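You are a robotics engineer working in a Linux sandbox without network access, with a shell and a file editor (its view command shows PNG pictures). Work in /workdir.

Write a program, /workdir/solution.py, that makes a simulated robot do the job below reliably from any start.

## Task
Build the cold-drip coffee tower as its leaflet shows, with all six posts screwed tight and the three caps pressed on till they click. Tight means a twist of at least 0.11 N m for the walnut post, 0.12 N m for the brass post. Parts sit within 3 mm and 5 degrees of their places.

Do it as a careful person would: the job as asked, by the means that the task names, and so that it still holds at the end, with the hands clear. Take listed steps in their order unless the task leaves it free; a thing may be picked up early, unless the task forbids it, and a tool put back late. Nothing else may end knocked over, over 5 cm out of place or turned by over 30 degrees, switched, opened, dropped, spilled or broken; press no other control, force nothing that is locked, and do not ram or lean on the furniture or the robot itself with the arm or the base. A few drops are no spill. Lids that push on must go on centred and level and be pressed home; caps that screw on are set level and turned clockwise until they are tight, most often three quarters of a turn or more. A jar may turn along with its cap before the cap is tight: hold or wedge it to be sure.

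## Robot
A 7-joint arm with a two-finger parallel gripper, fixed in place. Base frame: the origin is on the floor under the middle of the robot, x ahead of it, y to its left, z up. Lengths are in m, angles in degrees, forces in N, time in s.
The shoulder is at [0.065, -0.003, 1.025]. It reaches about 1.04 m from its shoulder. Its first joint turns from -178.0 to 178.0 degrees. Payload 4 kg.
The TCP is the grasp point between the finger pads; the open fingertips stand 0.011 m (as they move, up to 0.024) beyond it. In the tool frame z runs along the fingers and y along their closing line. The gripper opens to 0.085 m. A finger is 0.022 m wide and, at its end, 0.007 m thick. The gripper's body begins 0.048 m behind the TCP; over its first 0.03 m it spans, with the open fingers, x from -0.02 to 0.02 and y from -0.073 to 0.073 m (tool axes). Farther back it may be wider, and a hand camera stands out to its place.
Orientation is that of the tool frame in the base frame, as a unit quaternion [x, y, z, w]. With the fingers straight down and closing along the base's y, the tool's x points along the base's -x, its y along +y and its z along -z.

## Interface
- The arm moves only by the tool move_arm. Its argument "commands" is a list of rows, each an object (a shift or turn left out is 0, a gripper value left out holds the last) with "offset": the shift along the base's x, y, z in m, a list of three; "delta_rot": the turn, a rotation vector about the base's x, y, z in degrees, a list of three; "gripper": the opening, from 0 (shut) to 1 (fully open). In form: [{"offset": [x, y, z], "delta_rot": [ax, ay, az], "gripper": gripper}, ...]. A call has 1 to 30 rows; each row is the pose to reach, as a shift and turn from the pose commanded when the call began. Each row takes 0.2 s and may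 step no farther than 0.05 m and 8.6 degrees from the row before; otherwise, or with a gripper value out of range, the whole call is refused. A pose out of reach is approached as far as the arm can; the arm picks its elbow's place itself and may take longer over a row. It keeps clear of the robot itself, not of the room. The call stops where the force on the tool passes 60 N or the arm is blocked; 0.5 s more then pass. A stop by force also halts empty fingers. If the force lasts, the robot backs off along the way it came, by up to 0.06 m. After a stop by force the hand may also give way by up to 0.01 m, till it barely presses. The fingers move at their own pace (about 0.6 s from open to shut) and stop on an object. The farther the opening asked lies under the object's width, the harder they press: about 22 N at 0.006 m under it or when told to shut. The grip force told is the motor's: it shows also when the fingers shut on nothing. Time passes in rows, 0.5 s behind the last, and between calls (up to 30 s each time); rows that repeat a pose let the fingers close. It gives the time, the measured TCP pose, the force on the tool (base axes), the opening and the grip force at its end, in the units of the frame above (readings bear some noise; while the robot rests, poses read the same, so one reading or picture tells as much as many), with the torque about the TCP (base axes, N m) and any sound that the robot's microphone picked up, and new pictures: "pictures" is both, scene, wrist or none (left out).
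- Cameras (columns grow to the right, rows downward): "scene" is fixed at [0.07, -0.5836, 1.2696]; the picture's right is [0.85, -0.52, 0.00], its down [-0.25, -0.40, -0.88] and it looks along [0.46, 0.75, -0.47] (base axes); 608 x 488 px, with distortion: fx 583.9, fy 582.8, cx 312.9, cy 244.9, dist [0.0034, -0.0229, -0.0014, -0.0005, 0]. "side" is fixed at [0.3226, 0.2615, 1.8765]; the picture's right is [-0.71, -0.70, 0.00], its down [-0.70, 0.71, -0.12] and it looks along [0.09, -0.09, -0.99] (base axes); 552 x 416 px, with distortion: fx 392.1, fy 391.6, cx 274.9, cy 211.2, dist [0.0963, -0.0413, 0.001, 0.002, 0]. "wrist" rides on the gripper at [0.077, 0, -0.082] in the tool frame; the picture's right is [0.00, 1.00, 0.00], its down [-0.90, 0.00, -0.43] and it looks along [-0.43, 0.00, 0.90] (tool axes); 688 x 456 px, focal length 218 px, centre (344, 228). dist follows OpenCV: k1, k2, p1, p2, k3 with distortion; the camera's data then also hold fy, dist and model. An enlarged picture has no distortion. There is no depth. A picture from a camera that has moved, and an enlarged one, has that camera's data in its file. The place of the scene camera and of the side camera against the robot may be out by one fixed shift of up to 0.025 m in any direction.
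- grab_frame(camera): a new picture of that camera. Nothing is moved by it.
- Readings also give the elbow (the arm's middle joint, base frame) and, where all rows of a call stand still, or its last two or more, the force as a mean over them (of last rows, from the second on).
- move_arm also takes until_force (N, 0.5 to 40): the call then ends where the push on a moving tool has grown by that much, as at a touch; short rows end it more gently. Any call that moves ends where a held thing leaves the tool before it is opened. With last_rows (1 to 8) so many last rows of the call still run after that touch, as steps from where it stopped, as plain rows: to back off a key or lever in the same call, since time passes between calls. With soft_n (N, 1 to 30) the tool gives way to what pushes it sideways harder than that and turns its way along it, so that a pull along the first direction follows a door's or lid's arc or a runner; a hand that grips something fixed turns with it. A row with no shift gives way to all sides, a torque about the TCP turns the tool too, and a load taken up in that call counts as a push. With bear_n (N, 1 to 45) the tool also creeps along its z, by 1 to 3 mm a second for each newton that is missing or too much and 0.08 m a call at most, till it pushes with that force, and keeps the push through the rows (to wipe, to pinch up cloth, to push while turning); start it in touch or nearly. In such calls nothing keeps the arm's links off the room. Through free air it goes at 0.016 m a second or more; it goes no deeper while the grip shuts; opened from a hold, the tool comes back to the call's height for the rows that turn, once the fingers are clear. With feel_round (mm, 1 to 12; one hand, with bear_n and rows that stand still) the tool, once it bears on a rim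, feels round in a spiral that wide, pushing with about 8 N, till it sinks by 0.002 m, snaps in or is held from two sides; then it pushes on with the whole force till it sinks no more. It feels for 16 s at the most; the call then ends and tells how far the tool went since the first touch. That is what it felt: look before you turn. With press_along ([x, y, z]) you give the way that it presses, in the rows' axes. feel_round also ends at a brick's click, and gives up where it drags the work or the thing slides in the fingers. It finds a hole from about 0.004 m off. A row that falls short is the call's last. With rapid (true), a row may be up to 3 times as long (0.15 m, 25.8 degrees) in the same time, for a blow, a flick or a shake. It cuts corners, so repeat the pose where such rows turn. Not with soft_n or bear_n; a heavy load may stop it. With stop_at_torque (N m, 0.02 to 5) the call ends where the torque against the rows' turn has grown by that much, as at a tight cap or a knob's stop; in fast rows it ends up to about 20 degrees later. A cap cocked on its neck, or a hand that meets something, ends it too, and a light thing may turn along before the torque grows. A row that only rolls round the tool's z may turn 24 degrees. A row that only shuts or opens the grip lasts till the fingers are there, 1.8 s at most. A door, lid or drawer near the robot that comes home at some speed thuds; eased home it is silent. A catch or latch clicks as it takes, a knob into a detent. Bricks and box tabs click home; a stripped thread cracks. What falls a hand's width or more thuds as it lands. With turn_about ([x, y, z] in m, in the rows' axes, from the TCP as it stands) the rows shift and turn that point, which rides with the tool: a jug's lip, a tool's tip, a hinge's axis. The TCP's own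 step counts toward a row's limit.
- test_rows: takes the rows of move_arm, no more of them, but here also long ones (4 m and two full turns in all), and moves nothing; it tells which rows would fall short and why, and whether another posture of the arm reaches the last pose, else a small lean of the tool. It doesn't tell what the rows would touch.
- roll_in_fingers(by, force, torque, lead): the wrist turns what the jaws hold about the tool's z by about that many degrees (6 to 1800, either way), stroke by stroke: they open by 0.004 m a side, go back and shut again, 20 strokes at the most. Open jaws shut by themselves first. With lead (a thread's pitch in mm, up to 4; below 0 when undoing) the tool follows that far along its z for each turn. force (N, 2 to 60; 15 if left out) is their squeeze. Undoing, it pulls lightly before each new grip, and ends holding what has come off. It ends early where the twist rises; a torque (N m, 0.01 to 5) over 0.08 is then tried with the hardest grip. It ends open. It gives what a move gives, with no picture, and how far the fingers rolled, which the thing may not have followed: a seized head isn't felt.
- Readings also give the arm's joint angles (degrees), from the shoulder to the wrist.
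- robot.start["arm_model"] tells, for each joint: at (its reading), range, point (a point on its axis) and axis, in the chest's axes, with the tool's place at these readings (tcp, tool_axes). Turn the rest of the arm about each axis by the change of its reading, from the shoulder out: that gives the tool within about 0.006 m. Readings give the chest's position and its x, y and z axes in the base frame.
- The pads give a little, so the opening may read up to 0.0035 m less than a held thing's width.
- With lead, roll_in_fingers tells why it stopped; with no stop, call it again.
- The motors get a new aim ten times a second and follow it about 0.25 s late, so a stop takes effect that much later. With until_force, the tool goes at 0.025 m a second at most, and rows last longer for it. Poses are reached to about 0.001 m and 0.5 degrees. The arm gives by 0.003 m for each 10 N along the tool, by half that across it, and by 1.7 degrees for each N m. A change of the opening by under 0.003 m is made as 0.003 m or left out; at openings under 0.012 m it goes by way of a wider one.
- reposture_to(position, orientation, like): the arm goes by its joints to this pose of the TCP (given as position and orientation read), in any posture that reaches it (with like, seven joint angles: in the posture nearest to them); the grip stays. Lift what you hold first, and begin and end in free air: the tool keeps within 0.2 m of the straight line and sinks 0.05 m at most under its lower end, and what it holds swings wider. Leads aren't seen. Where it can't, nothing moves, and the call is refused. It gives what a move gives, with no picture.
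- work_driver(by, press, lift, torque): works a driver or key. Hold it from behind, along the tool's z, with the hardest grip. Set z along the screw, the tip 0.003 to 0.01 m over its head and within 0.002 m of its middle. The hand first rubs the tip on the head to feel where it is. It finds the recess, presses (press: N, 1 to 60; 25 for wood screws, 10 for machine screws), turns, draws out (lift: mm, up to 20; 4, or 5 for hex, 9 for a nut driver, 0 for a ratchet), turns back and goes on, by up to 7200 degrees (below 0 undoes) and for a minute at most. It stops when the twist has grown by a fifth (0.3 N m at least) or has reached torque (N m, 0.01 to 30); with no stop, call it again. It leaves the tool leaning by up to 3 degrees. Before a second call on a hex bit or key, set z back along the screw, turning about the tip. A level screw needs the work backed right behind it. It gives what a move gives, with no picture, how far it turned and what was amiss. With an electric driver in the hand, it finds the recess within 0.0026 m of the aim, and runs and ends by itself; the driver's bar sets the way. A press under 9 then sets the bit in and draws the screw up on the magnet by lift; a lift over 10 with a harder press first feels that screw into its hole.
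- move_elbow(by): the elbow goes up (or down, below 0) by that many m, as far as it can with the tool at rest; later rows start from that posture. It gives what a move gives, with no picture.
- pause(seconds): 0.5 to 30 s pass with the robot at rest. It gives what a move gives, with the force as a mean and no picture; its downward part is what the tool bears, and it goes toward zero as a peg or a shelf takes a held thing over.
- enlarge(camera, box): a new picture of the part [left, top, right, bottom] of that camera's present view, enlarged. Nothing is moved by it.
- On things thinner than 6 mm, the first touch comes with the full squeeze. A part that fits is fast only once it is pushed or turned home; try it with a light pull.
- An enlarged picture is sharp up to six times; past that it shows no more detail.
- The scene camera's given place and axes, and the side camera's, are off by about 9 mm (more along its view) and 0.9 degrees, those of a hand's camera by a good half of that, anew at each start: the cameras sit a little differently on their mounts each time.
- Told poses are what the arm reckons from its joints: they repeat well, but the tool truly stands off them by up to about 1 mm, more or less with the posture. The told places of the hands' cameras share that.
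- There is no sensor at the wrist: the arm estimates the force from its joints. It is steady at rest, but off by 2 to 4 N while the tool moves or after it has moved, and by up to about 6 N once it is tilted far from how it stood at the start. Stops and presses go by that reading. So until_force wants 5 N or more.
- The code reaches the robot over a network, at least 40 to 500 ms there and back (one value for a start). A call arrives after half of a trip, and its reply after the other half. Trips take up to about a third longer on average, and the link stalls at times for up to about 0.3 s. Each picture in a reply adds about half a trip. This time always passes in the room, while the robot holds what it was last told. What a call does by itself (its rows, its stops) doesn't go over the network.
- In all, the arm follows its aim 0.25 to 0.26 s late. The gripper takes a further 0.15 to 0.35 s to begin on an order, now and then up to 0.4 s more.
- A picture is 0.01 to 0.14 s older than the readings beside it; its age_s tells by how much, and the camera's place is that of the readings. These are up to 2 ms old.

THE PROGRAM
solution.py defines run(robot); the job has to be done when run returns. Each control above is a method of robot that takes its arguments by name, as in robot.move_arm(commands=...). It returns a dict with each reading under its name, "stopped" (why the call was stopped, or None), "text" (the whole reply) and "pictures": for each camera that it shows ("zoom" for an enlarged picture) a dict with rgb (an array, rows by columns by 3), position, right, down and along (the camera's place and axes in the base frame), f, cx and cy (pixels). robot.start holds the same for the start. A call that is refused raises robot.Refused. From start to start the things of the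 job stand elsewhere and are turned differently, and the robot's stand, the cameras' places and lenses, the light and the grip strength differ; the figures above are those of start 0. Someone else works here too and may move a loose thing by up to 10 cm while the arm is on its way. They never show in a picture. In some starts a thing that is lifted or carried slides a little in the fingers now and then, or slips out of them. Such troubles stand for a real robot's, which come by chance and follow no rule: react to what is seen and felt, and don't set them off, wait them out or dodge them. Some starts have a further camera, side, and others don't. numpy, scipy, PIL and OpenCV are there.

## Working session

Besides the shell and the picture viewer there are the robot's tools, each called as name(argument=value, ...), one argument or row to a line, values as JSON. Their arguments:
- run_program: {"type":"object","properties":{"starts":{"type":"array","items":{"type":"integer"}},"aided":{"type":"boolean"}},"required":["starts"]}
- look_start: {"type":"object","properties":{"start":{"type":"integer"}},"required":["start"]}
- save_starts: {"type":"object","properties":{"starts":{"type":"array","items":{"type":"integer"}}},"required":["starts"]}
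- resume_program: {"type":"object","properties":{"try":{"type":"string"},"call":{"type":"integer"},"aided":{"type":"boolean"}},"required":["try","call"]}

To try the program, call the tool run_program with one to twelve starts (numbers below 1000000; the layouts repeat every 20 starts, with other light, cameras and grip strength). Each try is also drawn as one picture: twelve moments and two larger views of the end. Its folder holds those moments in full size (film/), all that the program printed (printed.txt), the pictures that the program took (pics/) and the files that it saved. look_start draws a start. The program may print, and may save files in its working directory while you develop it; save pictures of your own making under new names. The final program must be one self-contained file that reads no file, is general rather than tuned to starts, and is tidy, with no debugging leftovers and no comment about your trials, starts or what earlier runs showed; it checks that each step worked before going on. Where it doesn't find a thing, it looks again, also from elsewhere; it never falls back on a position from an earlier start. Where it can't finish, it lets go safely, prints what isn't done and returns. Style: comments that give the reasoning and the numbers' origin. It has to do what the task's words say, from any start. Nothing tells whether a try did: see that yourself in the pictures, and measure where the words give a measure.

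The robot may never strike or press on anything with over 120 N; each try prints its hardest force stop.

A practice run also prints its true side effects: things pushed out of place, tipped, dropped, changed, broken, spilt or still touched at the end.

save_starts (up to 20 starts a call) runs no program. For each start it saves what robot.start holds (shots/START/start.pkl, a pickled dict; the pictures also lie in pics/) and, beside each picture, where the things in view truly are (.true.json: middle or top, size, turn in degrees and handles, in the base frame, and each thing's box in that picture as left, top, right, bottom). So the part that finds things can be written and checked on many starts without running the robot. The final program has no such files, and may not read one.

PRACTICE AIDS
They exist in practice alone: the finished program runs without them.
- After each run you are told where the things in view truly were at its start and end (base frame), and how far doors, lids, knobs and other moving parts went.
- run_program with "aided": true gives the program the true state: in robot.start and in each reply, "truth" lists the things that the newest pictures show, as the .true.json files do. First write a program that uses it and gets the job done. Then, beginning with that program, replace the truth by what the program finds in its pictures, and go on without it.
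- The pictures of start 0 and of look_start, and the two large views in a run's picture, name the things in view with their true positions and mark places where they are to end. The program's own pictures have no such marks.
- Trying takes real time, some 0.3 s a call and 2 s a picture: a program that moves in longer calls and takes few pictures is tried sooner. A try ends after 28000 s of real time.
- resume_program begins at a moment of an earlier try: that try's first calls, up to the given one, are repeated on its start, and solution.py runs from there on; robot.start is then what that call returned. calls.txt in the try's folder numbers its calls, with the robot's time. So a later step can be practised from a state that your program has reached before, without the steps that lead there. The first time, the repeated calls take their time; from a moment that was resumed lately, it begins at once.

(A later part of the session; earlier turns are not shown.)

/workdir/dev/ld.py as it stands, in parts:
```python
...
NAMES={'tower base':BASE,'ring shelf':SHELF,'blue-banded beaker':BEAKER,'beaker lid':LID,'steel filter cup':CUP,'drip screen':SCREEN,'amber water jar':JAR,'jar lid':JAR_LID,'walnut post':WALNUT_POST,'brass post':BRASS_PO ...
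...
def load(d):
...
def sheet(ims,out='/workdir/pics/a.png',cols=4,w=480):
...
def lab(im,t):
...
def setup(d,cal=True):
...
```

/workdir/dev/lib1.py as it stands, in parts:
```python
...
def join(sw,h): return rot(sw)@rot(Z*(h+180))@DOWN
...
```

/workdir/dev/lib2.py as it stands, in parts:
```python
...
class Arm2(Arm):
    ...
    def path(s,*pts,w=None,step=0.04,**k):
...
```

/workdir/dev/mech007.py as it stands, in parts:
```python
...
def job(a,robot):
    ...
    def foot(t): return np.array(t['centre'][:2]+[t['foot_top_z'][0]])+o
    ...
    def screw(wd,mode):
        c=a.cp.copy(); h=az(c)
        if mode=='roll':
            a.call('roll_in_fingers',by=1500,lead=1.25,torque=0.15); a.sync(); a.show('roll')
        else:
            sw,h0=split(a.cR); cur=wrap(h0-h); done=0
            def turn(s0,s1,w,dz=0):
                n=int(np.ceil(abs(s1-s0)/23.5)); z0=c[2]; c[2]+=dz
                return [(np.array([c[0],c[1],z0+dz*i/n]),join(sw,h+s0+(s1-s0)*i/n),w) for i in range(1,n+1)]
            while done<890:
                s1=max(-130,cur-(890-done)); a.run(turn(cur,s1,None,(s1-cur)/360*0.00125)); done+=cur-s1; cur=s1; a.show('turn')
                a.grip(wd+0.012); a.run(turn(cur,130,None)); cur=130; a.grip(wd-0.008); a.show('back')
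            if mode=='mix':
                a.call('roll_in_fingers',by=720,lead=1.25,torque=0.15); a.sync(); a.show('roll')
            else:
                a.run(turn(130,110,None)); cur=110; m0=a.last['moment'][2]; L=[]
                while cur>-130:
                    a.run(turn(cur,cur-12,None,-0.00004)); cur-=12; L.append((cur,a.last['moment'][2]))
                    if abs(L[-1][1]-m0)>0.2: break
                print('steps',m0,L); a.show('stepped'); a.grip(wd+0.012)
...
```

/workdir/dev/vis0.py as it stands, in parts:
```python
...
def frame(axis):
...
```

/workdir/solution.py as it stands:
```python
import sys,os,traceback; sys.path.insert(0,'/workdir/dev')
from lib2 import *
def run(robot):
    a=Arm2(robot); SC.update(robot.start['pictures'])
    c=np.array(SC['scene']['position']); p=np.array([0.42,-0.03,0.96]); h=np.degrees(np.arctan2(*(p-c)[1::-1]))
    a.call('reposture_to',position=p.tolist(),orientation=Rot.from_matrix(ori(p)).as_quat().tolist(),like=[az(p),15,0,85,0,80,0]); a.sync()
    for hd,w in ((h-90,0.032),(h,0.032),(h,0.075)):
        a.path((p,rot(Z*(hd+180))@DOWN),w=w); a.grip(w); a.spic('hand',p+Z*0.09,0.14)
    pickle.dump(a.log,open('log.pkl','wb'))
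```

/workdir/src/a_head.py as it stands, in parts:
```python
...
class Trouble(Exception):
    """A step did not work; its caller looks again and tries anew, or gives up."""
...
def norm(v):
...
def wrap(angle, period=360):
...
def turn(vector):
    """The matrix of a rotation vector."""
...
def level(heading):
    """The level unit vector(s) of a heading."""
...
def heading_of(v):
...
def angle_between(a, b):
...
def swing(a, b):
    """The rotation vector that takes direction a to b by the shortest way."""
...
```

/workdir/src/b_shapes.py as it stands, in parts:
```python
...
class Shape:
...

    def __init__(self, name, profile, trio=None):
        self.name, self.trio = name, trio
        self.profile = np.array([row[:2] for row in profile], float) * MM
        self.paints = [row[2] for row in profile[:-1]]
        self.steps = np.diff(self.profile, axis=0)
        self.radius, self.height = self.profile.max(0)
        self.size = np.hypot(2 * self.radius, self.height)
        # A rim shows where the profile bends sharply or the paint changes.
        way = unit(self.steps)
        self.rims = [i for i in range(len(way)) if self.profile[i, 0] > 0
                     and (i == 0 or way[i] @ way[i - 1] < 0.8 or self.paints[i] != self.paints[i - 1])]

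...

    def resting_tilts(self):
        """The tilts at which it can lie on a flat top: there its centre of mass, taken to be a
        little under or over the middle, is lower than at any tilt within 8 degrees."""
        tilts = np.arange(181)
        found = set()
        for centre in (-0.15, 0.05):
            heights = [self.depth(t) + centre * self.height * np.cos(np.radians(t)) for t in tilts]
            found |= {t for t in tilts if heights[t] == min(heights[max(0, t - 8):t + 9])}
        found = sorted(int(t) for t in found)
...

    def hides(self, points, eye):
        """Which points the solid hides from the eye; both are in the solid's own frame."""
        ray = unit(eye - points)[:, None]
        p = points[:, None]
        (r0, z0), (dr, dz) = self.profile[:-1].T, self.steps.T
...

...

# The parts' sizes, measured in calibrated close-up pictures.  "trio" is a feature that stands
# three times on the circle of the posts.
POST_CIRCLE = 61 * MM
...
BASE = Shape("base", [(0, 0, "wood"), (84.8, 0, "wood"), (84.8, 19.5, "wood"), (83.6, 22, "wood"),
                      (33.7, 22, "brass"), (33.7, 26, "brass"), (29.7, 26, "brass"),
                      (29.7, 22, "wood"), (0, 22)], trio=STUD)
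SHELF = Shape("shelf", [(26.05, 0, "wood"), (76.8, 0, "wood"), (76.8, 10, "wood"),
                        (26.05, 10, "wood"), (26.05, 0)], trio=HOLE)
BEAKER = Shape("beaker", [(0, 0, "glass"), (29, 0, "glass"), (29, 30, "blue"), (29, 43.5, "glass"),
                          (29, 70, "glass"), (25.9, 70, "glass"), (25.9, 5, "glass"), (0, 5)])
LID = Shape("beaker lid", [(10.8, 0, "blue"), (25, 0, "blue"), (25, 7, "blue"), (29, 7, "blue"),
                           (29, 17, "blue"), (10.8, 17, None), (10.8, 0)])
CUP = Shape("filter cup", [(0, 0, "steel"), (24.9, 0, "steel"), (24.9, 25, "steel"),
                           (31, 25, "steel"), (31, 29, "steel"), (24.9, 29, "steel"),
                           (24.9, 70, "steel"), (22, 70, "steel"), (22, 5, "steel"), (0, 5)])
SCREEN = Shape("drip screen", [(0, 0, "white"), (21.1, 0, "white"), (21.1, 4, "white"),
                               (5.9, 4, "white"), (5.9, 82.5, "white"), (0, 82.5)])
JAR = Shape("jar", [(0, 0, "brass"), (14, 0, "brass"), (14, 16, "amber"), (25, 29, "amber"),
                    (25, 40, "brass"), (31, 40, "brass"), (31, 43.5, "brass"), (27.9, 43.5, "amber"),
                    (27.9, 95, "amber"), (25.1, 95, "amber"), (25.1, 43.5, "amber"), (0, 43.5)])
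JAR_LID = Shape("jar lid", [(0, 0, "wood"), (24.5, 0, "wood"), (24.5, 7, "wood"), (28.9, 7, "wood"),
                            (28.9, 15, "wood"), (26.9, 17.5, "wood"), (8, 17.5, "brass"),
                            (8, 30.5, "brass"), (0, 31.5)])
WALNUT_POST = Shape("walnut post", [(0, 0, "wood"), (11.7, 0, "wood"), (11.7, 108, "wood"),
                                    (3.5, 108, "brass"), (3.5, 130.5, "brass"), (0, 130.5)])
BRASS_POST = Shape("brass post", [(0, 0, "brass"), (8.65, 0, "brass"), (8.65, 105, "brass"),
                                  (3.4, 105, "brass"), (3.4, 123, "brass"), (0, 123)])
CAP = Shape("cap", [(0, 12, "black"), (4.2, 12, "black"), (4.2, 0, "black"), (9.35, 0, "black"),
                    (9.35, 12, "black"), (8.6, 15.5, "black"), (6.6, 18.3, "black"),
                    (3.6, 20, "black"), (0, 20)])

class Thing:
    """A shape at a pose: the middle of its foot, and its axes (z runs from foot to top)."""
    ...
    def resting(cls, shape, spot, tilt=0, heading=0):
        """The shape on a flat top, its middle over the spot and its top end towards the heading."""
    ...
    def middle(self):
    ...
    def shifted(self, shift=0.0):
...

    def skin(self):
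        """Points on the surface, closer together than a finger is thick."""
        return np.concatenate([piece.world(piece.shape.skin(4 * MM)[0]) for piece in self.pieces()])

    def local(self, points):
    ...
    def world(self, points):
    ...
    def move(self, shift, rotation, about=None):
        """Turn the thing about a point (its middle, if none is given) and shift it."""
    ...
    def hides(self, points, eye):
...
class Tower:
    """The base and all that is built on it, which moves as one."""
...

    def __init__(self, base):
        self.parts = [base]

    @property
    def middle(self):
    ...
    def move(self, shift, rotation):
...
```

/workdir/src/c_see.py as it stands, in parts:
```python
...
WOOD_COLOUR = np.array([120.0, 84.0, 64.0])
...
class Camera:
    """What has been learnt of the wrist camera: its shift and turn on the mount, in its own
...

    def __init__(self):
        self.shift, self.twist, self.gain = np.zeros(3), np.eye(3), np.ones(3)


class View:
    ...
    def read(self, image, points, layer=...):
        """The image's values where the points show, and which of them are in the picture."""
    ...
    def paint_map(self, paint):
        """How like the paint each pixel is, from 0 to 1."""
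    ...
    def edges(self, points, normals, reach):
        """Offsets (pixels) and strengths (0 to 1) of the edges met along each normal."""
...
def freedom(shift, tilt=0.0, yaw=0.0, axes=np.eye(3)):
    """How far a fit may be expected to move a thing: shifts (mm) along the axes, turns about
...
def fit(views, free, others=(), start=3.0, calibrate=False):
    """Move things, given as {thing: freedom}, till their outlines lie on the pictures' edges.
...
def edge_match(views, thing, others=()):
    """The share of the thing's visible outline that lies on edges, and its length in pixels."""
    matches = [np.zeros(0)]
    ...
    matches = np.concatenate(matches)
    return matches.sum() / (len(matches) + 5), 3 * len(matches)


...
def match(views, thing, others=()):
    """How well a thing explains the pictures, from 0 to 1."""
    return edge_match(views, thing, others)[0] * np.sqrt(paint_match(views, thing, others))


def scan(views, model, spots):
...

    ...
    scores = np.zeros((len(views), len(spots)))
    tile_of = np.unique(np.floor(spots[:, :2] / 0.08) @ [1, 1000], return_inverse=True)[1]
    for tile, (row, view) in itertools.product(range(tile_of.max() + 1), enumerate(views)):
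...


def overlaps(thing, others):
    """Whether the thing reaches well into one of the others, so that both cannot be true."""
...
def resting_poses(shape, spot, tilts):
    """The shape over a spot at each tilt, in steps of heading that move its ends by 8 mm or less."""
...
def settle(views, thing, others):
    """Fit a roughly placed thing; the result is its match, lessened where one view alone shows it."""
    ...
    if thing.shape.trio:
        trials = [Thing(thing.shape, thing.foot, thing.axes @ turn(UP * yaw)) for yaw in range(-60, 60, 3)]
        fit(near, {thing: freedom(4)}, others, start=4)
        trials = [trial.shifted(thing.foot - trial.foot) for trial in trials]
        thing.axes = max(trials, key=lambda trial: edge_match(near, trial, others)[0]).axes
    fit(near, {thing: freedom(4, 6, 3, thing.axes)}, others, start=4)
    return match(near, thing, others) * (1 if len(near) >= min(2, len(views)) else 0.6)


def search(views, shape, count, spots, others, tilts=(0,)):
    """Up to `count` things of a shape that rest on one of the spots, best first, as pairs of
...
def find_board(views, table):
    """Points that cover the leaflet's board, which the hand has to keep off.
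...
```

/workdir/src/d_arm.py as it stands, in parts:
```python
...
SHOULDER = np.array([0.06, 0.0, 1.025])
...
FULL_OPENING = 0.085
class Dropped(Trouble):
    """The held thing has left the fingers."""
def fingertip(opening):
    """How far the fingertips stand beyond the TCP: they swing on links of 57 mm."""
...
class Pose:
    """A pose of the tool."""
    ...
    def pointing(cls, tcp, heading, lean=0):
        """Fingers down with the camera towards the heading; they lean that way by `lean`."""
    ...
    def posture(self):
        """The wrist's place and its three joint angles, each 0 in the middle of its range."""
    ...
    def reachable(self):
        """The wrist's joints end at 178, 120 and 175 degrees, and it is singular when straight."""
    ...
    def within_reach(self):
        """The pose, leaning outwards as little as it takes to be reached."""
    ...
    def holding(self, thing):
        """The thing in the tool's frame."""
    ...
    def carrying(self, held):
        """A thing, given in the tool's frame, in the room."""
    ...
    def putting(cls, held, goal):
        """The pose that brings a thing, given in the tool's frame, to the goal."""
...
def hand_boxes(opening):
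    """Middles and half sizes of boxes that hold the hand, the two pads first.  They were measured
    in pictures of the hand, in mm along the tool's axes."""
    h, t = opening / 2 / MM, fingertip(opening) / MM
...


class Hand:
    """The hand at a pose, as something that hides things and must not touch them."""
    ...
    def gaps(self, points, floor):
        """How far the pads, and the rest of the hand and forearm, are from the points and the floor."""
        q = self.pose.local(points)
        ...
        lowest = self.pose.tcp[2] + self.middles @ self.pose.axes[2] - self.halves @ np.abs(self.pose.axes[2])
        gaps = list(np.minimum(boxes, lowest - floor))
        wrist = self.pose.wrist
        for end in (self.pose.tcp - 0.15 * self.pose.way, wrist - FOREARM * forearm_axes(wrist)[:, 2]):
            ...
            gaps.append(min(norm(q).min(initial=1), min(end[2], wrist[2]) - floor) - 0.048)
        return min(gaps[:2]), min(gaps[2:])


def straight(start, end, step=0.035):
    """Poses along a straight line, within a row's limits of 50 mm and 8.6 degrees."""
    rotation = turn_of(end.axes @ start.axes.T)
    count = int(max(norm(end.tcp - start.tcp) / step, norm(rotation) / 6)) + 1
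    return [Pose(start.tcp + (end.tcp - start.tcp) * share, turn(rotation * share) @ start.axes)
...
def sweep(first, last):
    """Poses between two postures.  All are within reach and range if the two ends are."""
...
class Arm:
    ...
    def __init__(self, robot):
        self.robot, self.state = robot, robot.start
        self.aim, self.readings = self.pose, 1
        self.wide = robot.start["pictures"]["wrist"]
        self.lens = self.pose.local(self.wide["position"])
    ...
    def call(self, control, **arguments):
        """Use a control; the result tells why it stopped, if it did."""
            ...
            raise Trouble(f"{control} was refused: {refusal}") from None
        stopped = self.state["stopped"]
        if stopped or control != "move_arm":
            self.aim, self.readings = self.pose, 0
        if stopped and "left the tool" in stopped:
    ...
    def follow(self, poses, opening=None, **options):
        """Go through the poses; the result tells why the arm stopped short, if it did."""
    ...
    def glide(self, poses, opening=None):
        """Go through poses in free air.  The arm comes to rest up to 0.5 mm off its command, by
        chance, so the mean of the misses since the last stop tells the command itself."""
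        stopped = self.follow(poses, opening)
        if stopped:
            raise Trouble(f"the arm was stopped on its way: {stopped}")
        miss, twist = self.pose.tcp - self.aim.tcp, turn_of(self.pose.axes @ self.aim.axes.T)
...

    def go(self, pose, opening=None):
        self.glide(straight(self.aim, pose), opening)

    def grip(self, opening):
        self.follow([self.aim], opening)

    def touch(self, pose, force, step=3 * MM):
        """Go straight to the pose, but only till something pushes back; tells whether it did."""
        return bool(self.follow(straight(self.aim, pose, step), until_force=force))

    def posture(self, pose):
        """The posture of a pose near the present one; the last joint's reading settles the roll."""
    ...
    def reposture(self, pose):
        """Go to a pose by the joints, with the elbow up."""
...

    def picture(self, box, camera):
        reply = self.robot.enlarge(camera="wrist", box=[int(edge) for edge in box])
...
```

View /workdir/pics/a.png

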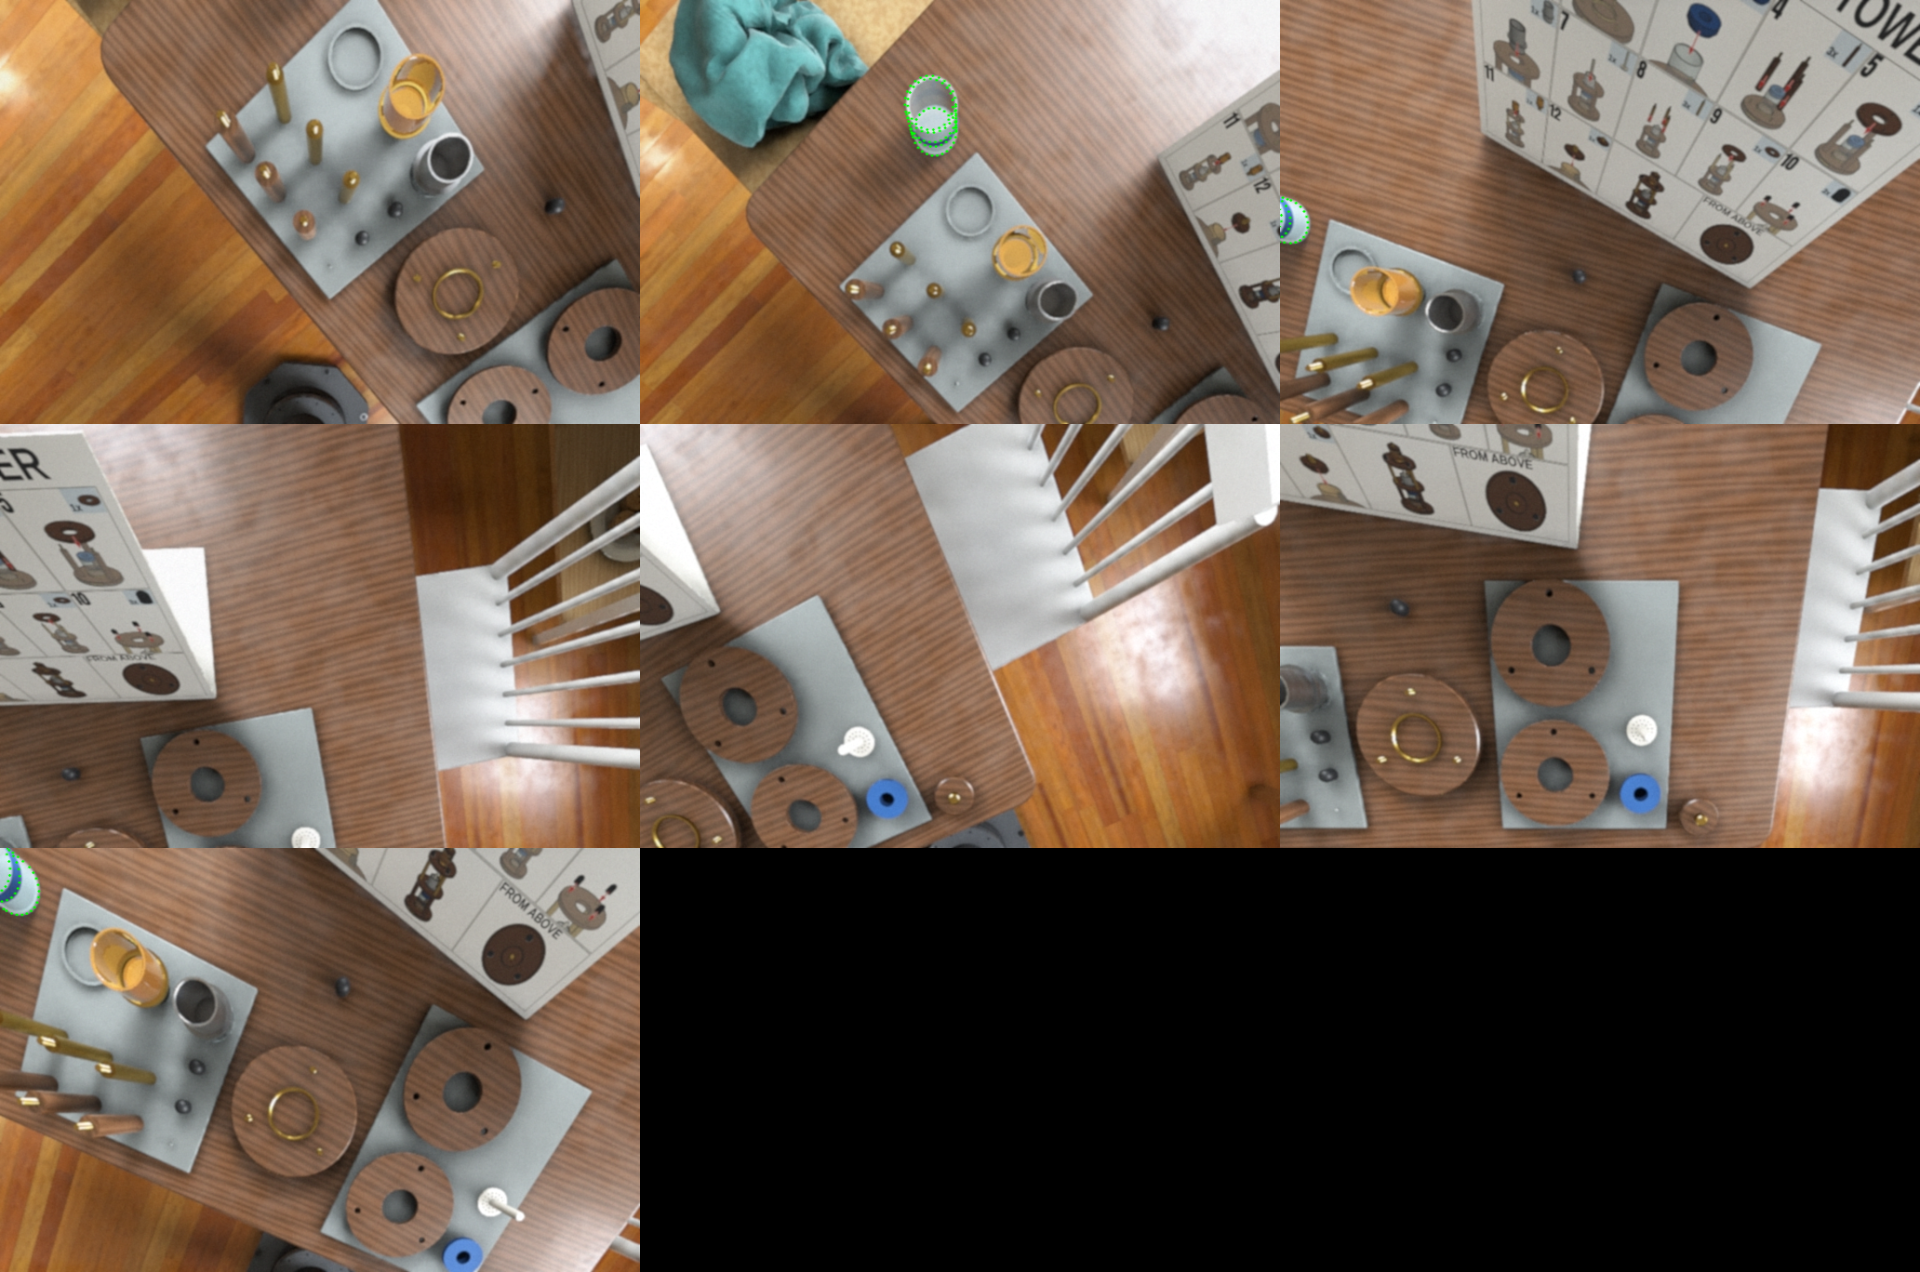

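```bash
cd /workdir/dev && cat lib1.py lib2.py | head -150; python - <<'E'
from ld import *
for n in (26,32):
    L,T=load(f'/workdir/runs/008_start{n}'); print([l['tag'] for l in L]); print(L[-1].keys())
L,T=load('/workdir/runs/007_start5'); print([l['tag'] for l in L]); print(L[-1].keys())
print({s.name:s.resting_tilts() for s in NAMES.values()})
E
```

```text
import numpy as np, time, pickle
from scipy.spatial.transform import Rotation as Rot
np.set_printoptions(suppress=True,linewidth=170,precision=4)
DOWN=np.array([[-1.,0,0],[0,1,0],[0,0,-1]]); Z=np.array([0,0,1.]); SH=np.array([0.06,0,1.025])
def rot(v): return Rot.from_rotvec(np.asarray(v,float),degrees=True).as_matrix()
def rv(R): return Rot.from_matrix(R).as_rotvec(degrees=True)
def az(p): return np.degrees(np.arctan2(p[1],p[0]-0.06))
def ori(p,spin=0,tilt=0): return rot(Z*(az(p)+spin))@rot([0,-tilt,0])@rot(Z*180)@DOWN
def split(R):
    z=-R[:,2]; c=np.cross(Z,z); s=np.linalg.norm(c)
    sw=c/s*np.degrees(np.arctan2(s,z[2])) if s>1e-9 else np.zeros(3)
    x=rot(-sw)@R[:,0]
    return sw,np.degrees(np.arctan2(x[1],x[0]))
def join(sw,h): return rot(sw)@rot(Z*(h+180))@DOWN
def wrap(a): return (a+180)%360-180
def tip(w): return 0.011+0.057*(np.sqrt(1-((w/2-0.0051)/0.057)**2)-0.755)
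class Arm:
    def __init__(s,robot): s.r=robot; s.last=robot.start; s.t0=time.time()
    @property
    def p(s): return np.array(s.last['position'])
    @property
    def R(s): return Rot.from_quat(s.last['orientation']).as_matrix()
    def show(s,tag=''):
        l=s.last; ex={k:v for k,v in l.items() if k not in ('stopped','text','time','position','orientation','force','moment','width','finger_force','joint angles','elbow',"joints allow a turn about the tool's z of",'chest position','chest axes','pictures','truth','arm_model')}
        print(f"[{tag}] t={l['time']} p={l['position']} F={l['force']} M={l['moment']} w={l['width']} ff={l['finger_force']} j={l['joint angles']} stop={l['stopped']} {ex}")
    def call(s,name,**k):
        s.last=getattr(s.r,name)(**k); return s.last
    def move(s,rows,**k): return s.call('move_arm',commands=rows,**k)
    def goto(s,p,R=None,w=None,step=0.035,exact=False,**k):
        p=np.array(p,float); R=s.R if R is None else R
        p0=s.p; sw0,h0=split(s.R); sw1,h1=split(R)
        h0=az(p0)+wrap(h0-az(p0)); h1=az(p)+wrap(h1-az(p))
        n=max(1,int(np.ceil(max(np.linalg.norm(p-p0)/step,np.hypot(np.linalg.norm(sw1-sw0),h1-h0)/8))))
        poses=[(p0+(p-p0)*i/n,join(sw0+(sw1-sw0)*i/n,h0+(h1-h0)*i/n)) for i in range(1,n+1)]
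        for i in range(0,n,20):
            pp,RR=s.p,s.R
            rows=[dict(offset=(a-pp).tolist(),delta_rot=rv(b@RR.T).tolist()) for a,b in poses[i:i+20]]
            if w is not None:
                for r in rows: r['gripper']=min(1,w/0.085)
            s.move(rows,**k)
            if s.last['stopped']: s.show('STOP'); return
        if exact:
            for _ in range(3):
                e=np.linalg.norm(p-s.p); a=np.linalg.norm(rv(R@s.R.T))
                print('   err',np.round((p-s.p)*1e3,2),np.round(rv(R@s.R.T),2))
                if e<2.5e-4 and a<0.17: break
                s.move([dict(offset=(p-s.p).tolist(),delta_rot=rv(R@s.R.T).tolist())]*2)
    def grip(s,w): return s.move([dict(gripper=min(1,w/0.085))])
    def down(s,d,F=6,step=0.003,**k):
        n=min(30,max(1,int(np.ceil(d/step))))
        return s.move([dict(offset=[0,0,-d*i/n]) for i in range(1,n+1)],until_force=F,**k)
def szoom(robot,P,r,cam='scene'):
    c=SC[cam]; q=np.array(P)-c['position']; z=q@c['along']; H,W=c['rgb'].shape[:2]
    u=c['cx']+c['f']*q@c['right']/z; v=c['cy']+c['f']*q@c['down']/z; h=max(H/12,c['f']*r/z); w=h*W/H
    u=np.clip(u,w,W-w); v=np.clip(v,h,H-h)
    return robot.enlarge(camera=cam,box=[int(u-w),int(v-h),int(u+w),int(v+h)])
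SC={}
def wzoom(a,P,rad):
    R=a.R; pos=a.p+R@np.array([0.077,0,-0.082]); r,d,al=R@np.array([0,1,0.]),R@np.array([-0.902,0,-0.431]),R@np.array([-0.431,0,0.902]); q=np.array(P)-pos
    u=344+218.1*q@r/(q@al); v=228+218.1*q@d/(q@al); h=min(228,max(38,218.1*rad/(q@al))); w=h*688/456
    u=np.clip(u,w,688-w); v=np.clip(v,h,456-h)
    return a.r.enlarge(camera='wrist',box=[int(u-w),int(v-h),int(u+w),int(v+h)])['pictures']['zoom']
from lib1 import *
class Arm2(Arm):
    def __init__(s,robot):
        super().__init__(robot); s.cp=s.p; s.cR=s.R; s.log=[]
    def sync(s): s.cp=s.p; s.cR=s.R
    def show(s,tag=''):
        l=s.last; ex={k:v for k,v in l.items() if k not in ('stopped','text','time','position','orientation','force','moment','width','finger_force','joint angles','elbow',"joints allow a turn about the tool's z of",'chest position','chest axes','pictures','truth','arm_model') and not k.startswith('stopped')}
        print(f"[{tag}] t={l['time']} rt={time.time()-s.t0:.0f} p={l['position']} e={np.round((s.p-s.cp)*1e3,1)} F={l['force']} M={l['moment']} w={l['width']} ff={l['finger_force']} j={np.round(l['joint angles']).astype(int)} stop={str(l['stopped'])[:60]} {ex}")
    def run(s,poses,**k):
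        rows=[]
        for p,R,w in poses:
            r=dict(offset=(p-s.cp).tolist(),delta_rot=rv(R@s.cR.T).tolist())
            if w is not None: r['gripper']=min(1,max(0,w/0.085))
            rows.append(r)
        s.move(rows,**k)
        if s.last['stopped']:
            d=poses[-1][0]-s.cp; L=np.linalg.norm(d)
            if 'until_force' in k and L>0: s.cp=s.cp+d/L*((s.p-s.cp)@d/L)
            else: s.sync(); s.show('STOP')
        else: s.cp,s.cR=poses[-1][:2]
    def path(s,*pts,w=None,step=0.04,**k):
        p0,R0=s.cp,s.cR; poses=[]
        for p,R in pts:
            p=np.array(p,float); sw0,h0=split(R0); sw1,h1=split(R)
            h0=az(p0)+wrap(h0-az(p0)); h1=az(p)+wrap(h1-az(p))
            n=max(1,int(np.ceil(max(np.linalg.norm(p-p0)/step,np.hypot(np.linalg.norm(sw1-sw0),h1-h0)/8.2))))
            poses+=[(p0+(p-p0)*i/n,join(sw0+(sw1-sw0)*i/n,h0+(h1-h0)*i/n),w) for i in range(1,n+1)]
            p0,R0=p,R
        for i in range(0,len(poses),30):
            s.run([(p,reach(p,R),w) for p,R,w in poses[i:i+30]],**k)
            if s.last['stopped']: return
    def grip(s,w): s.run([(s.cp,s.cR,w)])
    def down(s,d,F=6,step=0.003,**k):
        n=min(30,max(1,int(np.ceil(d/step))))
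        s.run([(s.cp-Z*d*i/n,s.cR,None) for i in range(1,n+1)],until_force=F,**k)
    def pic(s,tag,P=None,rad=0,box=None):
        z=wzoom(s,P,rad) if box is None else s.r.enlarge(camera='wrist',box=box)['pictures']['zoom']
        s.log.append(dict(tag=tag,pic=z,p=s.p,R=s.R,j=s.last['joint angles'],w=s.last['width'],P=P))
    def spic(s,tag,P,rad):
        s.log.append(dict(tag=tag,pic=szoom(s.r,P,rad)['pictures']['zoom'],p=s.p,R=s.R,w=s.last['width'],P=P))
def reach(p,R,lim=0.724):
    for t in np.arange(0,50,0.25):
        a=np.radians(az(p)); Q=rot(t*np.array([np.sin(a),-np.cos(a),0]))@R
        if np.linalg.norm(p-0.3095*Q[:,2]-SH)<=lim: return Q
    return Q
def polar(r,a,z): return np.array([0.06+r*np.cos(np.radians(a)),r*np.sin(np.radians(a)),z])
def survey(a,S):
    p=polar(0.42,45,1.12) if a.p[1]>0.1 else polar(0.42,-25,1.12)
    a.call('reposture_to',position=p.tolist(),orientation=Rot.from_matrix(ori(p)).as_quat().tolist(),like=[az(p),15,0,85,0,80,0]); a.cp=p; a.cR=ori(p); a.show('repo')
    st=[(0.42,45,0),(0.6,50,10),(0.6,22,10),(0.6,-10,10),(0.42,-25,0),(0.42,10,0)] if a.p[1]>0.1 else [(0.42,-25,0),(0.6,-10,10),(0.6,22,10),(0.6,50,10),(0.42,45,0),(0.42,10,0)]
    for i,(r,z,t) in enumerate(st):
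        p=polar(r,z,1.12)
        if i: a.path((p,ori(p,0,t)))
        a.pic('survey',box=[160,20,528,264])
    a.pic('pads',box=[204,225,484,411])
    for spin,tilt,h in ((0,30,0.12),(70,0,0.12),(-70,0,0.12),(0,-10,0.14)):
        R=ori(S,spin,tilt); p=S+Z*h-R[:,0]*(0.03 if tilt==0 else -0.03 if tilt<0 else 0.05)
        a.path((p,R)); a.pic('cal',S,0.085)
    a.show('cal')
['survey', 'survey', 'survey', 'survey', 'survey', 'survey', 'survey', 'cal', 'cal', 'cal', 'cal', 'pads', 'near jar lid', 'near tower base', 'near blue-banded beaker', 'near post cap', 'near post cap']
dict_keys(['tag', 'pic', 'p', 'R', 'j', 'w', 'P'])
['survey', 'survey', 'survey', 'survey', 'survey', 'survey', 'survey', 'cal', 'cal', 'cal', 'cal', 'pads', 'near jar lid', 'near tower base', 'near post cap', 'near post cap', 'near blue-banded beaker']
dict_keys(['tag', 'pic', 'p', 'R', 'j', 'w', 'P'])
['survey', 'survey', 'survey', 'survey', 'survey', 'survey', 'pads', 'cal', 'cal', 'cal', 'cal', 'pre beaker', 'lift beaker', 'hover beaker', 'pre lid', 'lift lid', 'hover lid', 'pre walnut post', 'lift walnut post', 'hover walnut post', 'screwed', 'pre walnut post', 'lift walnut post', 'hover walnut post', 'screwed', 'pre walnut post', 'lift walnut post', 'hover walnut post', 'screwed', 'pre shelf', 'lift shelf', 'hover shelf', 'shelf', 'pre cup', 'lift cup', 'hover cup', 'pre screen', 'lift screen', 'hover screen', 'pre brass post', 'lift brass post', 'hover brass post', 'screwed', 'pre brass post', 'lift brass post', 'hover brass post', 'screwed', 'pre brass post', 'lift brass post', 'hover brass post', 'screwed', 'pre shelf', 'lift shelf', 'hover shelf', 'shelf', 'tower', 'pre cap', 'lift cap', 'hover cap', 'cap on', 'cap pressed', 'pre jar', 'lift jar', 'jar', 'hover jar', 'pre jar lid', 'lift jar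 lid', 'hover jar lid', 'tower']
dict_keys(['tag', 'pic', 'p', 'R', 'w', 'P'])
{'base': [0, 90, 180], 'shelf': [0, 180], 'beaker': [0, 90, 180], 'beaker lid': [0, 90, 180], 'filter cup': [0, 76, 98, 180], 'drip screen': [0, 101, 180], 'jar': [0, 67, 93, 180], 'jar lid': [0, 90, 146, 173], 'walnut post': [0, 90], 'brass post': [0, 90], 'cap': [0, 90, 125, 151, 180]}
```

```bash
cd /workdir/dev && cat > /tmp/q.py <<'E'
import sys; sys.path.insert(0,'/workdir/dev')
from ld import *
ims=[]
for n in (26,32,21):
    d=f'/workdir/runs/008_start{n}'; L,T,cam,VS=setup(d)
    for l in L:
        if l['tag']=='near post cap': ims.append(lab(l['pic']['rgb'][...,::-1],f'{n} cap'))
L,T=load('/workdir/runs/007_start5')
for l in L:
    if l['tag'] in('pre shelf','lift shelf','pre cap','lift walnut post') : ims.append(lab(l['pic']['rgb'][...,::-1],l['tag']))
sheet(ims[:6]+ims[7:8]+ims[9:],cols=4,w=480)
E
python /tmp/q.py
```

```text
(no output)
```

View /workdir/pics/a.png

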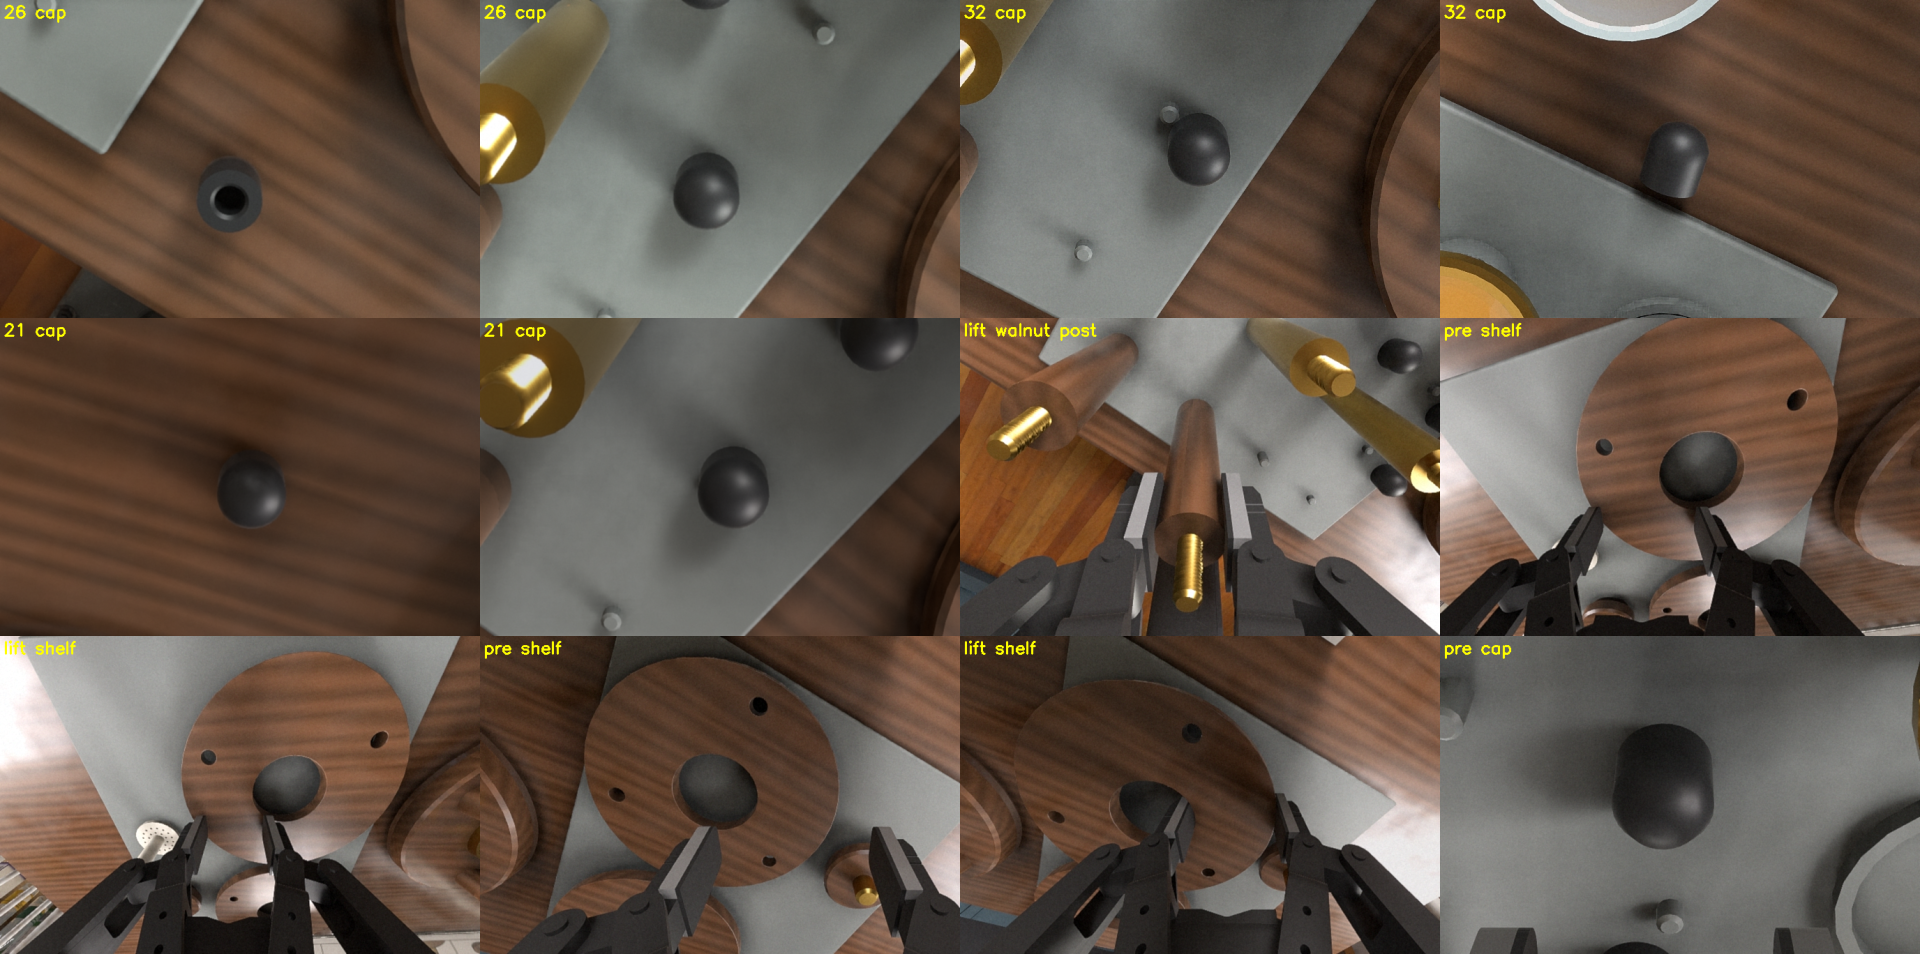

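```bash
cd /workdir/src && python - <<'E'
import re
s=open('b_shapes.py').read()
a=s.index('    def resting_tilts(self):'); b=s.index('    def hides(self, points, eye):\n        """Which points the solid')
s=s[:a]+s[b:]
s=s.replace('''    def __init__(self, name, profile, trio=None):
        self.name, self.trio = name, trio
''','''    def __init__(self, name, profile, fallen=(), trio=None):
        self.name, self.trio, self.tilts = name, trio, (0, *fallen)
''')
s=s.replace('''# The parts' sizes, measured in calibrated close-up pictures.  "trio" is a feature that stands
# three times on the circle of the posts.''','''# The parts' sizes, measured in calibrated close-up pictures.  "fallen" are the tilts at which a
# profile lies firmly on a flat top; "trio" stands three times on the circle of the posts.''')
s=s.replace('(25.9, 5, "glass"), (0, 5)])','(25.9, 5, "glass"), (0, 5)],\n               fallen=(90, 180))')
s=s.replace('(10.8, 17, None), (10.8, 0)])','(10.8, 17, None), (10.8, 0)], fallen=(90, 180))')
s=s.replace('(22, 5, "steel"), (0, 5)])','(22, 5, "steel"), (0, 5)],\n            fallen=(76, 98, 180))')
s=s.replace('(0, 82.5)])','(0, 82.5)], fallen=(101,))')
s=s.replace('(0, 43.5)])','(0, 43.5)],\n            fallen=(67, 93, 180))')
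s=s.replace('(0, 31.5)])','(0, 31.5)], fallen=(90, 146))')
s=s.replace('(0, 130.5)])','(0, 130.5)], fallen=(90,))')
s=s.replace('(0, 123)])','(0, 123)], fallen=(90,))')
s=s.replace('(3.6, 20, "black"), (0, 20)])','(3.6, 20, "black"), (0, 20)], fallen=(90, 180))')
s=s.replace('''    def skin(self):
''','''    def rolled(self, angle):
        return Thing(self.shape, self.foot, self.axes @ turn(UP * angle))

    def skin(self):
''')
s=s.replace('''    def __init__(self, base):
        self.parts = [base]
''','''    def __init__(self):
        self.parts = []
''')
open('b_shapes.py','w').write(s)
s=open('c_see.py').read()
s=s.replace("np.floor(spots[:, :2] / 0.08) @ [1, 1000]","np.floor(spots / 0.08) @ [1, 1e2, 1e4]")
s=s.replace('''        trials = [Thing(thing.shape, thing.foot, thing.axes @ turn(UP * yaw)) for yaw in range(-60, 60, 3)]
        fit(near, {thing: freedom(4)}, others, start=4)
        trials = [trial.shifted(thing.foot - trial.foot) for trial in trials]
        thing.axes = max(trials, key=lambda trial: edge_match(near, trial, others)[0]).axes
''','''        fit(near, {thing: freedom(4)}, others, start=4)
        rest = [other for other in others if other is not thing]
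        thing.axes = max((thing.rolled(yaw) for yaw in range(-60, 60, 3)),
                         key=lambda trial: edge_match(near, trial, rest)).axes
''')
s=s.replace('''    """The share of the thing's visible outline that lies on edges, and its length in pixels."""''','''    """The share of the thing's visible outline that lies on edges."""''')
s=s.replace("return matches.sum() / (len(matches) + 5), 3 * len(matches)","return matches.sum() / (len(matches) + 5)")
s=s.replace("edge_match(views, thing, others)[0] *","edge_match(views, thing, others) *")
open('c_see.py','w').write(s)
s=open('d_arm.py').read()
s=s.replace('''        """How far the pads, and the rest of the hand and forearm, are from the points and the floor."""''','''        """How far the fingers are from the points, and the rest of the arm from them and the floor."""''')
s=s.replace('''        gaps = list(np.minimum(boxes, lowest - floor))
''','''        gaps = list(np.minimum(boxes, lowest - floor)[4:])
''')
s=s.replace("return min(gaps[:2]), min(gaps[2:])","return boxes[:4].min(), min(gaps)")
s=s.replace("hold the hand, the two pads first.  They were measured\n    in pictures","hold the hand, the fingers' four first.  They were\n    measured in pictures")
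s=s.replace("def straight(start, end, step=0.035):","def straight(start, end, step=0.04):")
s=s.replace("norm(rotation) / 6))","norm(rotation) / 8.3))")
s=s.replace('''class Arm:
''','''def column(pose, height):
    """Poses from one pose straight up to a height, leaning outwards where the reach ends."""
    rise = max(0, height - pose.tcp[2])
    return [pose.shifted(UP * up).within_reach() for up in np.linspace(0, rise, int(np.ceil(rise / 0.03)) + 1)]


class Arm:
''')
s=s.replace('''        self.aim, self.readings = self.pose, 1
''','''        self.aim, self.readings, self.snaps = self.pose, 1, 0
''')
s=s.replace('''        stopped = self.state["stopped"]
''','''        stopped = self.state["stopped"]
        self.snaps += "snap" in str(self.state.get("heard"))
''')
s=s.replace('''        stopped = self.follow(poses, opening)
        if stopped:
            raise Trouble(f"the arm was stopped on its way''','''        rows = [row for start, end in zip([self.aim] + poses, poses) for row in straight(start, end)]
        stopped = self.follow(rows, opening)
        if stopped:
            raise Trouble(f"the arm was stopped on its way''')
s=s.replace('''    def go(self, pose, opening=None):
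        self.glide(straight(self.aim, pose), opening)

''','')
s=s.replace('''    def picture(self, box, camera):''','''    def raise_elbow(self):
        """Rolling the tool swings the elbow out; the plans count on it being up."""
        if abs(self.state["joint angles"][2]) > 10:
            self.call("move_elbow", by=0.2)

    def picture(self, box, camera):''')
open('d_arm.py','w').write(s)
E
cat > e_plan.py <<'E'

# ---------------------------------------------------------------------------- planning

TABLE = 0.75                # nominal; the true height is measured
TRAY, RAILS = 8 * MM, 8 * MM    # the trays' thickness, and the shelves' supports on them
CLEAR = 22 * MM             # kept on the way, so that a part that slides in the fingers hits nothing
HOVER = 25 * MM             # the clearance at which a way ends
PAD_HALF_WIDTH, PAD_LENGTH = 11 * MM, 38 * MM


class Grip:
    """How a part is held, in mm: its width there, the stretch of its axis where the pads can bear,
    how far over its foot they must stay to build it in, and how far off its axis they close."""

    def __init__(self, width, band, low, offset=0):
        self.width, self.band, self.low = width * MM, np.arange(*band) * MM, low * MM
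        self.opening = self.width + 14 * MM
        self.offset = offset * MM * level(60)           # midway between two of a shelf's holes


# Tall parts are held high enough for the hand to pass over the studs of the posts around them.
# A shelf is wider than the hand opens, so one finger goes into its big hole.
GRIPS = {BEAKER: Grip(58, (0, 70), 38), LID: Grip(58, (7, 17), 8),
         WALNUT_POST: Grip(23.4, (0, 108), 78), SHELF: Grip(53.2, (0, 10), -5, 50.2),
         CUP: Grip(49.8, (29, 70), 44), SCREEN: Grip(11.8, (4, 82), 68),
         BRASS_POST: Grip(17.3, (0, 105), 76), CAP: Grip(18.7, (0, 14), 3),
         JAR: Grip(55.8, (44, 95), 66), JAR_LID: Grip(16, (18, 31), 19)}


class Seat:
    """A place for a part, at an offset from the thing that takes it.  The part goes in by `entry`,
    but stops `rest` short of home till it is screwed or pressed."""

    def __init__(self, shape, on, offset=(0, 0, 0), entry=0.0, rest=0.0):
        self.shape, self.on, self.offset, self.entry, self.rest = shape, on, np.array(offset), entry, rest
        self.on_table = on.shape is shape

    @property
    def goal(self):
        return Thing(self.shape, self.on.world(self.offset), self.on.axes)

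    def holds(self, thing):
        """Whether the thing sits here, by the task's measure of 3 mm and 5 degrees."""
        miss = thing.middle - self.goal.middle
        miss[2] -= np.clip(miss[2], 0, self.rest)
        return thing.shape is self.shape and norm(miss) < 3 * MM and thing.tilt < 5


def rolls(thing):
    """The turns about its own axis that leave a thing as it is and the fingers closing level."""
    if thing.shape.trio:
        return [0, 120, 240]
    if 30 < thing.tilt < 150:
        return [heading_of(thing.axes[2]), heading_of(thing.axes[2]) + 180]
    return range(0, 360, 15)


def hold(shape, heading, lean, height, floors):
    """A part in the tool's frame, and how many mm of it the pads bear on.

    The pads cross the axis at `height`, 12 mm from their tips, unless they must back away from
    one of the floors; these are given as (upward direction, level) in the part's frame."""
    grip, tip = GRIPS[shape], fingertip(GRIPS[shape].width)
    pose = Pose.pointing(grip.offset + UP * height, heading, lean)
    pose = pose.shifted((12 * MM - tip) * pose.way)
    for up, floor in floors * 2:
        x, y, z = up @ pose.axes
        lowest = up @ pose.tcp + z * tip - abs(x) * PAD_HALF_WIDTH - abs(y) * grip.opening / 2
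        pose = pose.shifted(pose.axes @ [x, 0, z] / (x * x + z * z) * max(0, floor - lowest))
    x, _, z = pose.local(grip.offset + grip.band[:, None] * UP).T
    bearing = (np.abs(x) < PAD_HALF_WIDTH) & (z < tip) & (z > tip - PAD_LENGTH)
    return pose.holding(Thing(shape, np.zeros(3))), bearing.sum()


def backed(pose, held):
    """The pose drawn back along the fingers till their tips are clear of the part."""
    depth = fingertip(GRIPS[held.shape].opening) - held.skin()[:, 2].min()
    return pose.shifted(-pose.way * max(depth + HOVER, 0.045))


def lean_cost(pose):
    return (angle_between(pose.way, -UP) / 20) ** 2


class Room:
    """What is known of the table and the things on it, and the ways among them."""

    def __init__(self):
        self.table, self.board, self.loose, self.tower = TABLE, np.zeros((0, 3)), [], Tower()
        self.misses = []            # the poses of grasps that failed

    def things(self):
        return self.loose + self.tower.parts

    def obstacles(self, but=None):
        return np.concatenate([self.board] + [thing.skin() for thing in self.things() if thing is not but])

    def spots(self):
        """Where a part may rest: within reach on the table, a tray or its rails, or on the tower."""
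        grid = np.stack(np.meshgrid(np.arange(0.3, 0.95, 0.004), np.arange(-0.4, 0.8, 0.004), 0), -1)
        grid = grid[norm(grid - SHOULDER * FLAT) < 0.92]
        layers = [grid + UP * (self.table + height) for height in (0, TRAY, TRAY + RAILS)]
        for part in self.tower.parts:
            if part.shape in (BASE, SHELF):
                over = norm(grid - part.foot * FLAT) < part.shape.radius
                layers.append(grid[over] + UP * (part.foot[2] + part.shape.profile[-2, 1]))
        return np.concatenate(layers)

    def support(self, thing):
        """The spot under a thing's middle that is nearest to its lowest point."""
        spots, lowest = self.spots(), thing.middle * FLAT + UP * thing.bottom
        return thing.middle * FLAT + UP * spots[norm(spots - lowest).argmin(), 2]

    def gap(self, pose, opening, points, held=None):
        """How near the arm, and what it holds, come to the points or the trays."""
        gap = min(Hand(pose, opening).gaps(points, self.table + TRAY))
        if held:
            thing = pose.carrying(held)
            near = points[norm(points - thing.middle) < thing.shape.size / 2 + HOVER]
            gap = min(gap, thing.distance(near).min(initial=1), thing.bottom - self.table - TRAY)
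        return gap

    def route(self, start, end, opening, held, posture):
        """Up, across and down, as low as is clear: what slips out then falls least."""
        points = self.obstacles()
        for height in np.arange(max(start.tcp[2], end.tcp[2], self.table + 0.07), self.table + 0.6, 0.02):
            up, down = column(start, height), column(end, height)[::-1]
            across = sweep(posture(up[-1]), down[0].posture())
            if all(self.gap(pose, opening, points, held) > CLEAR for pose in up[-1:] + across):
                # The arm lags by a row, so it waits one at each corner.
                return up + up[-1:] + across + down
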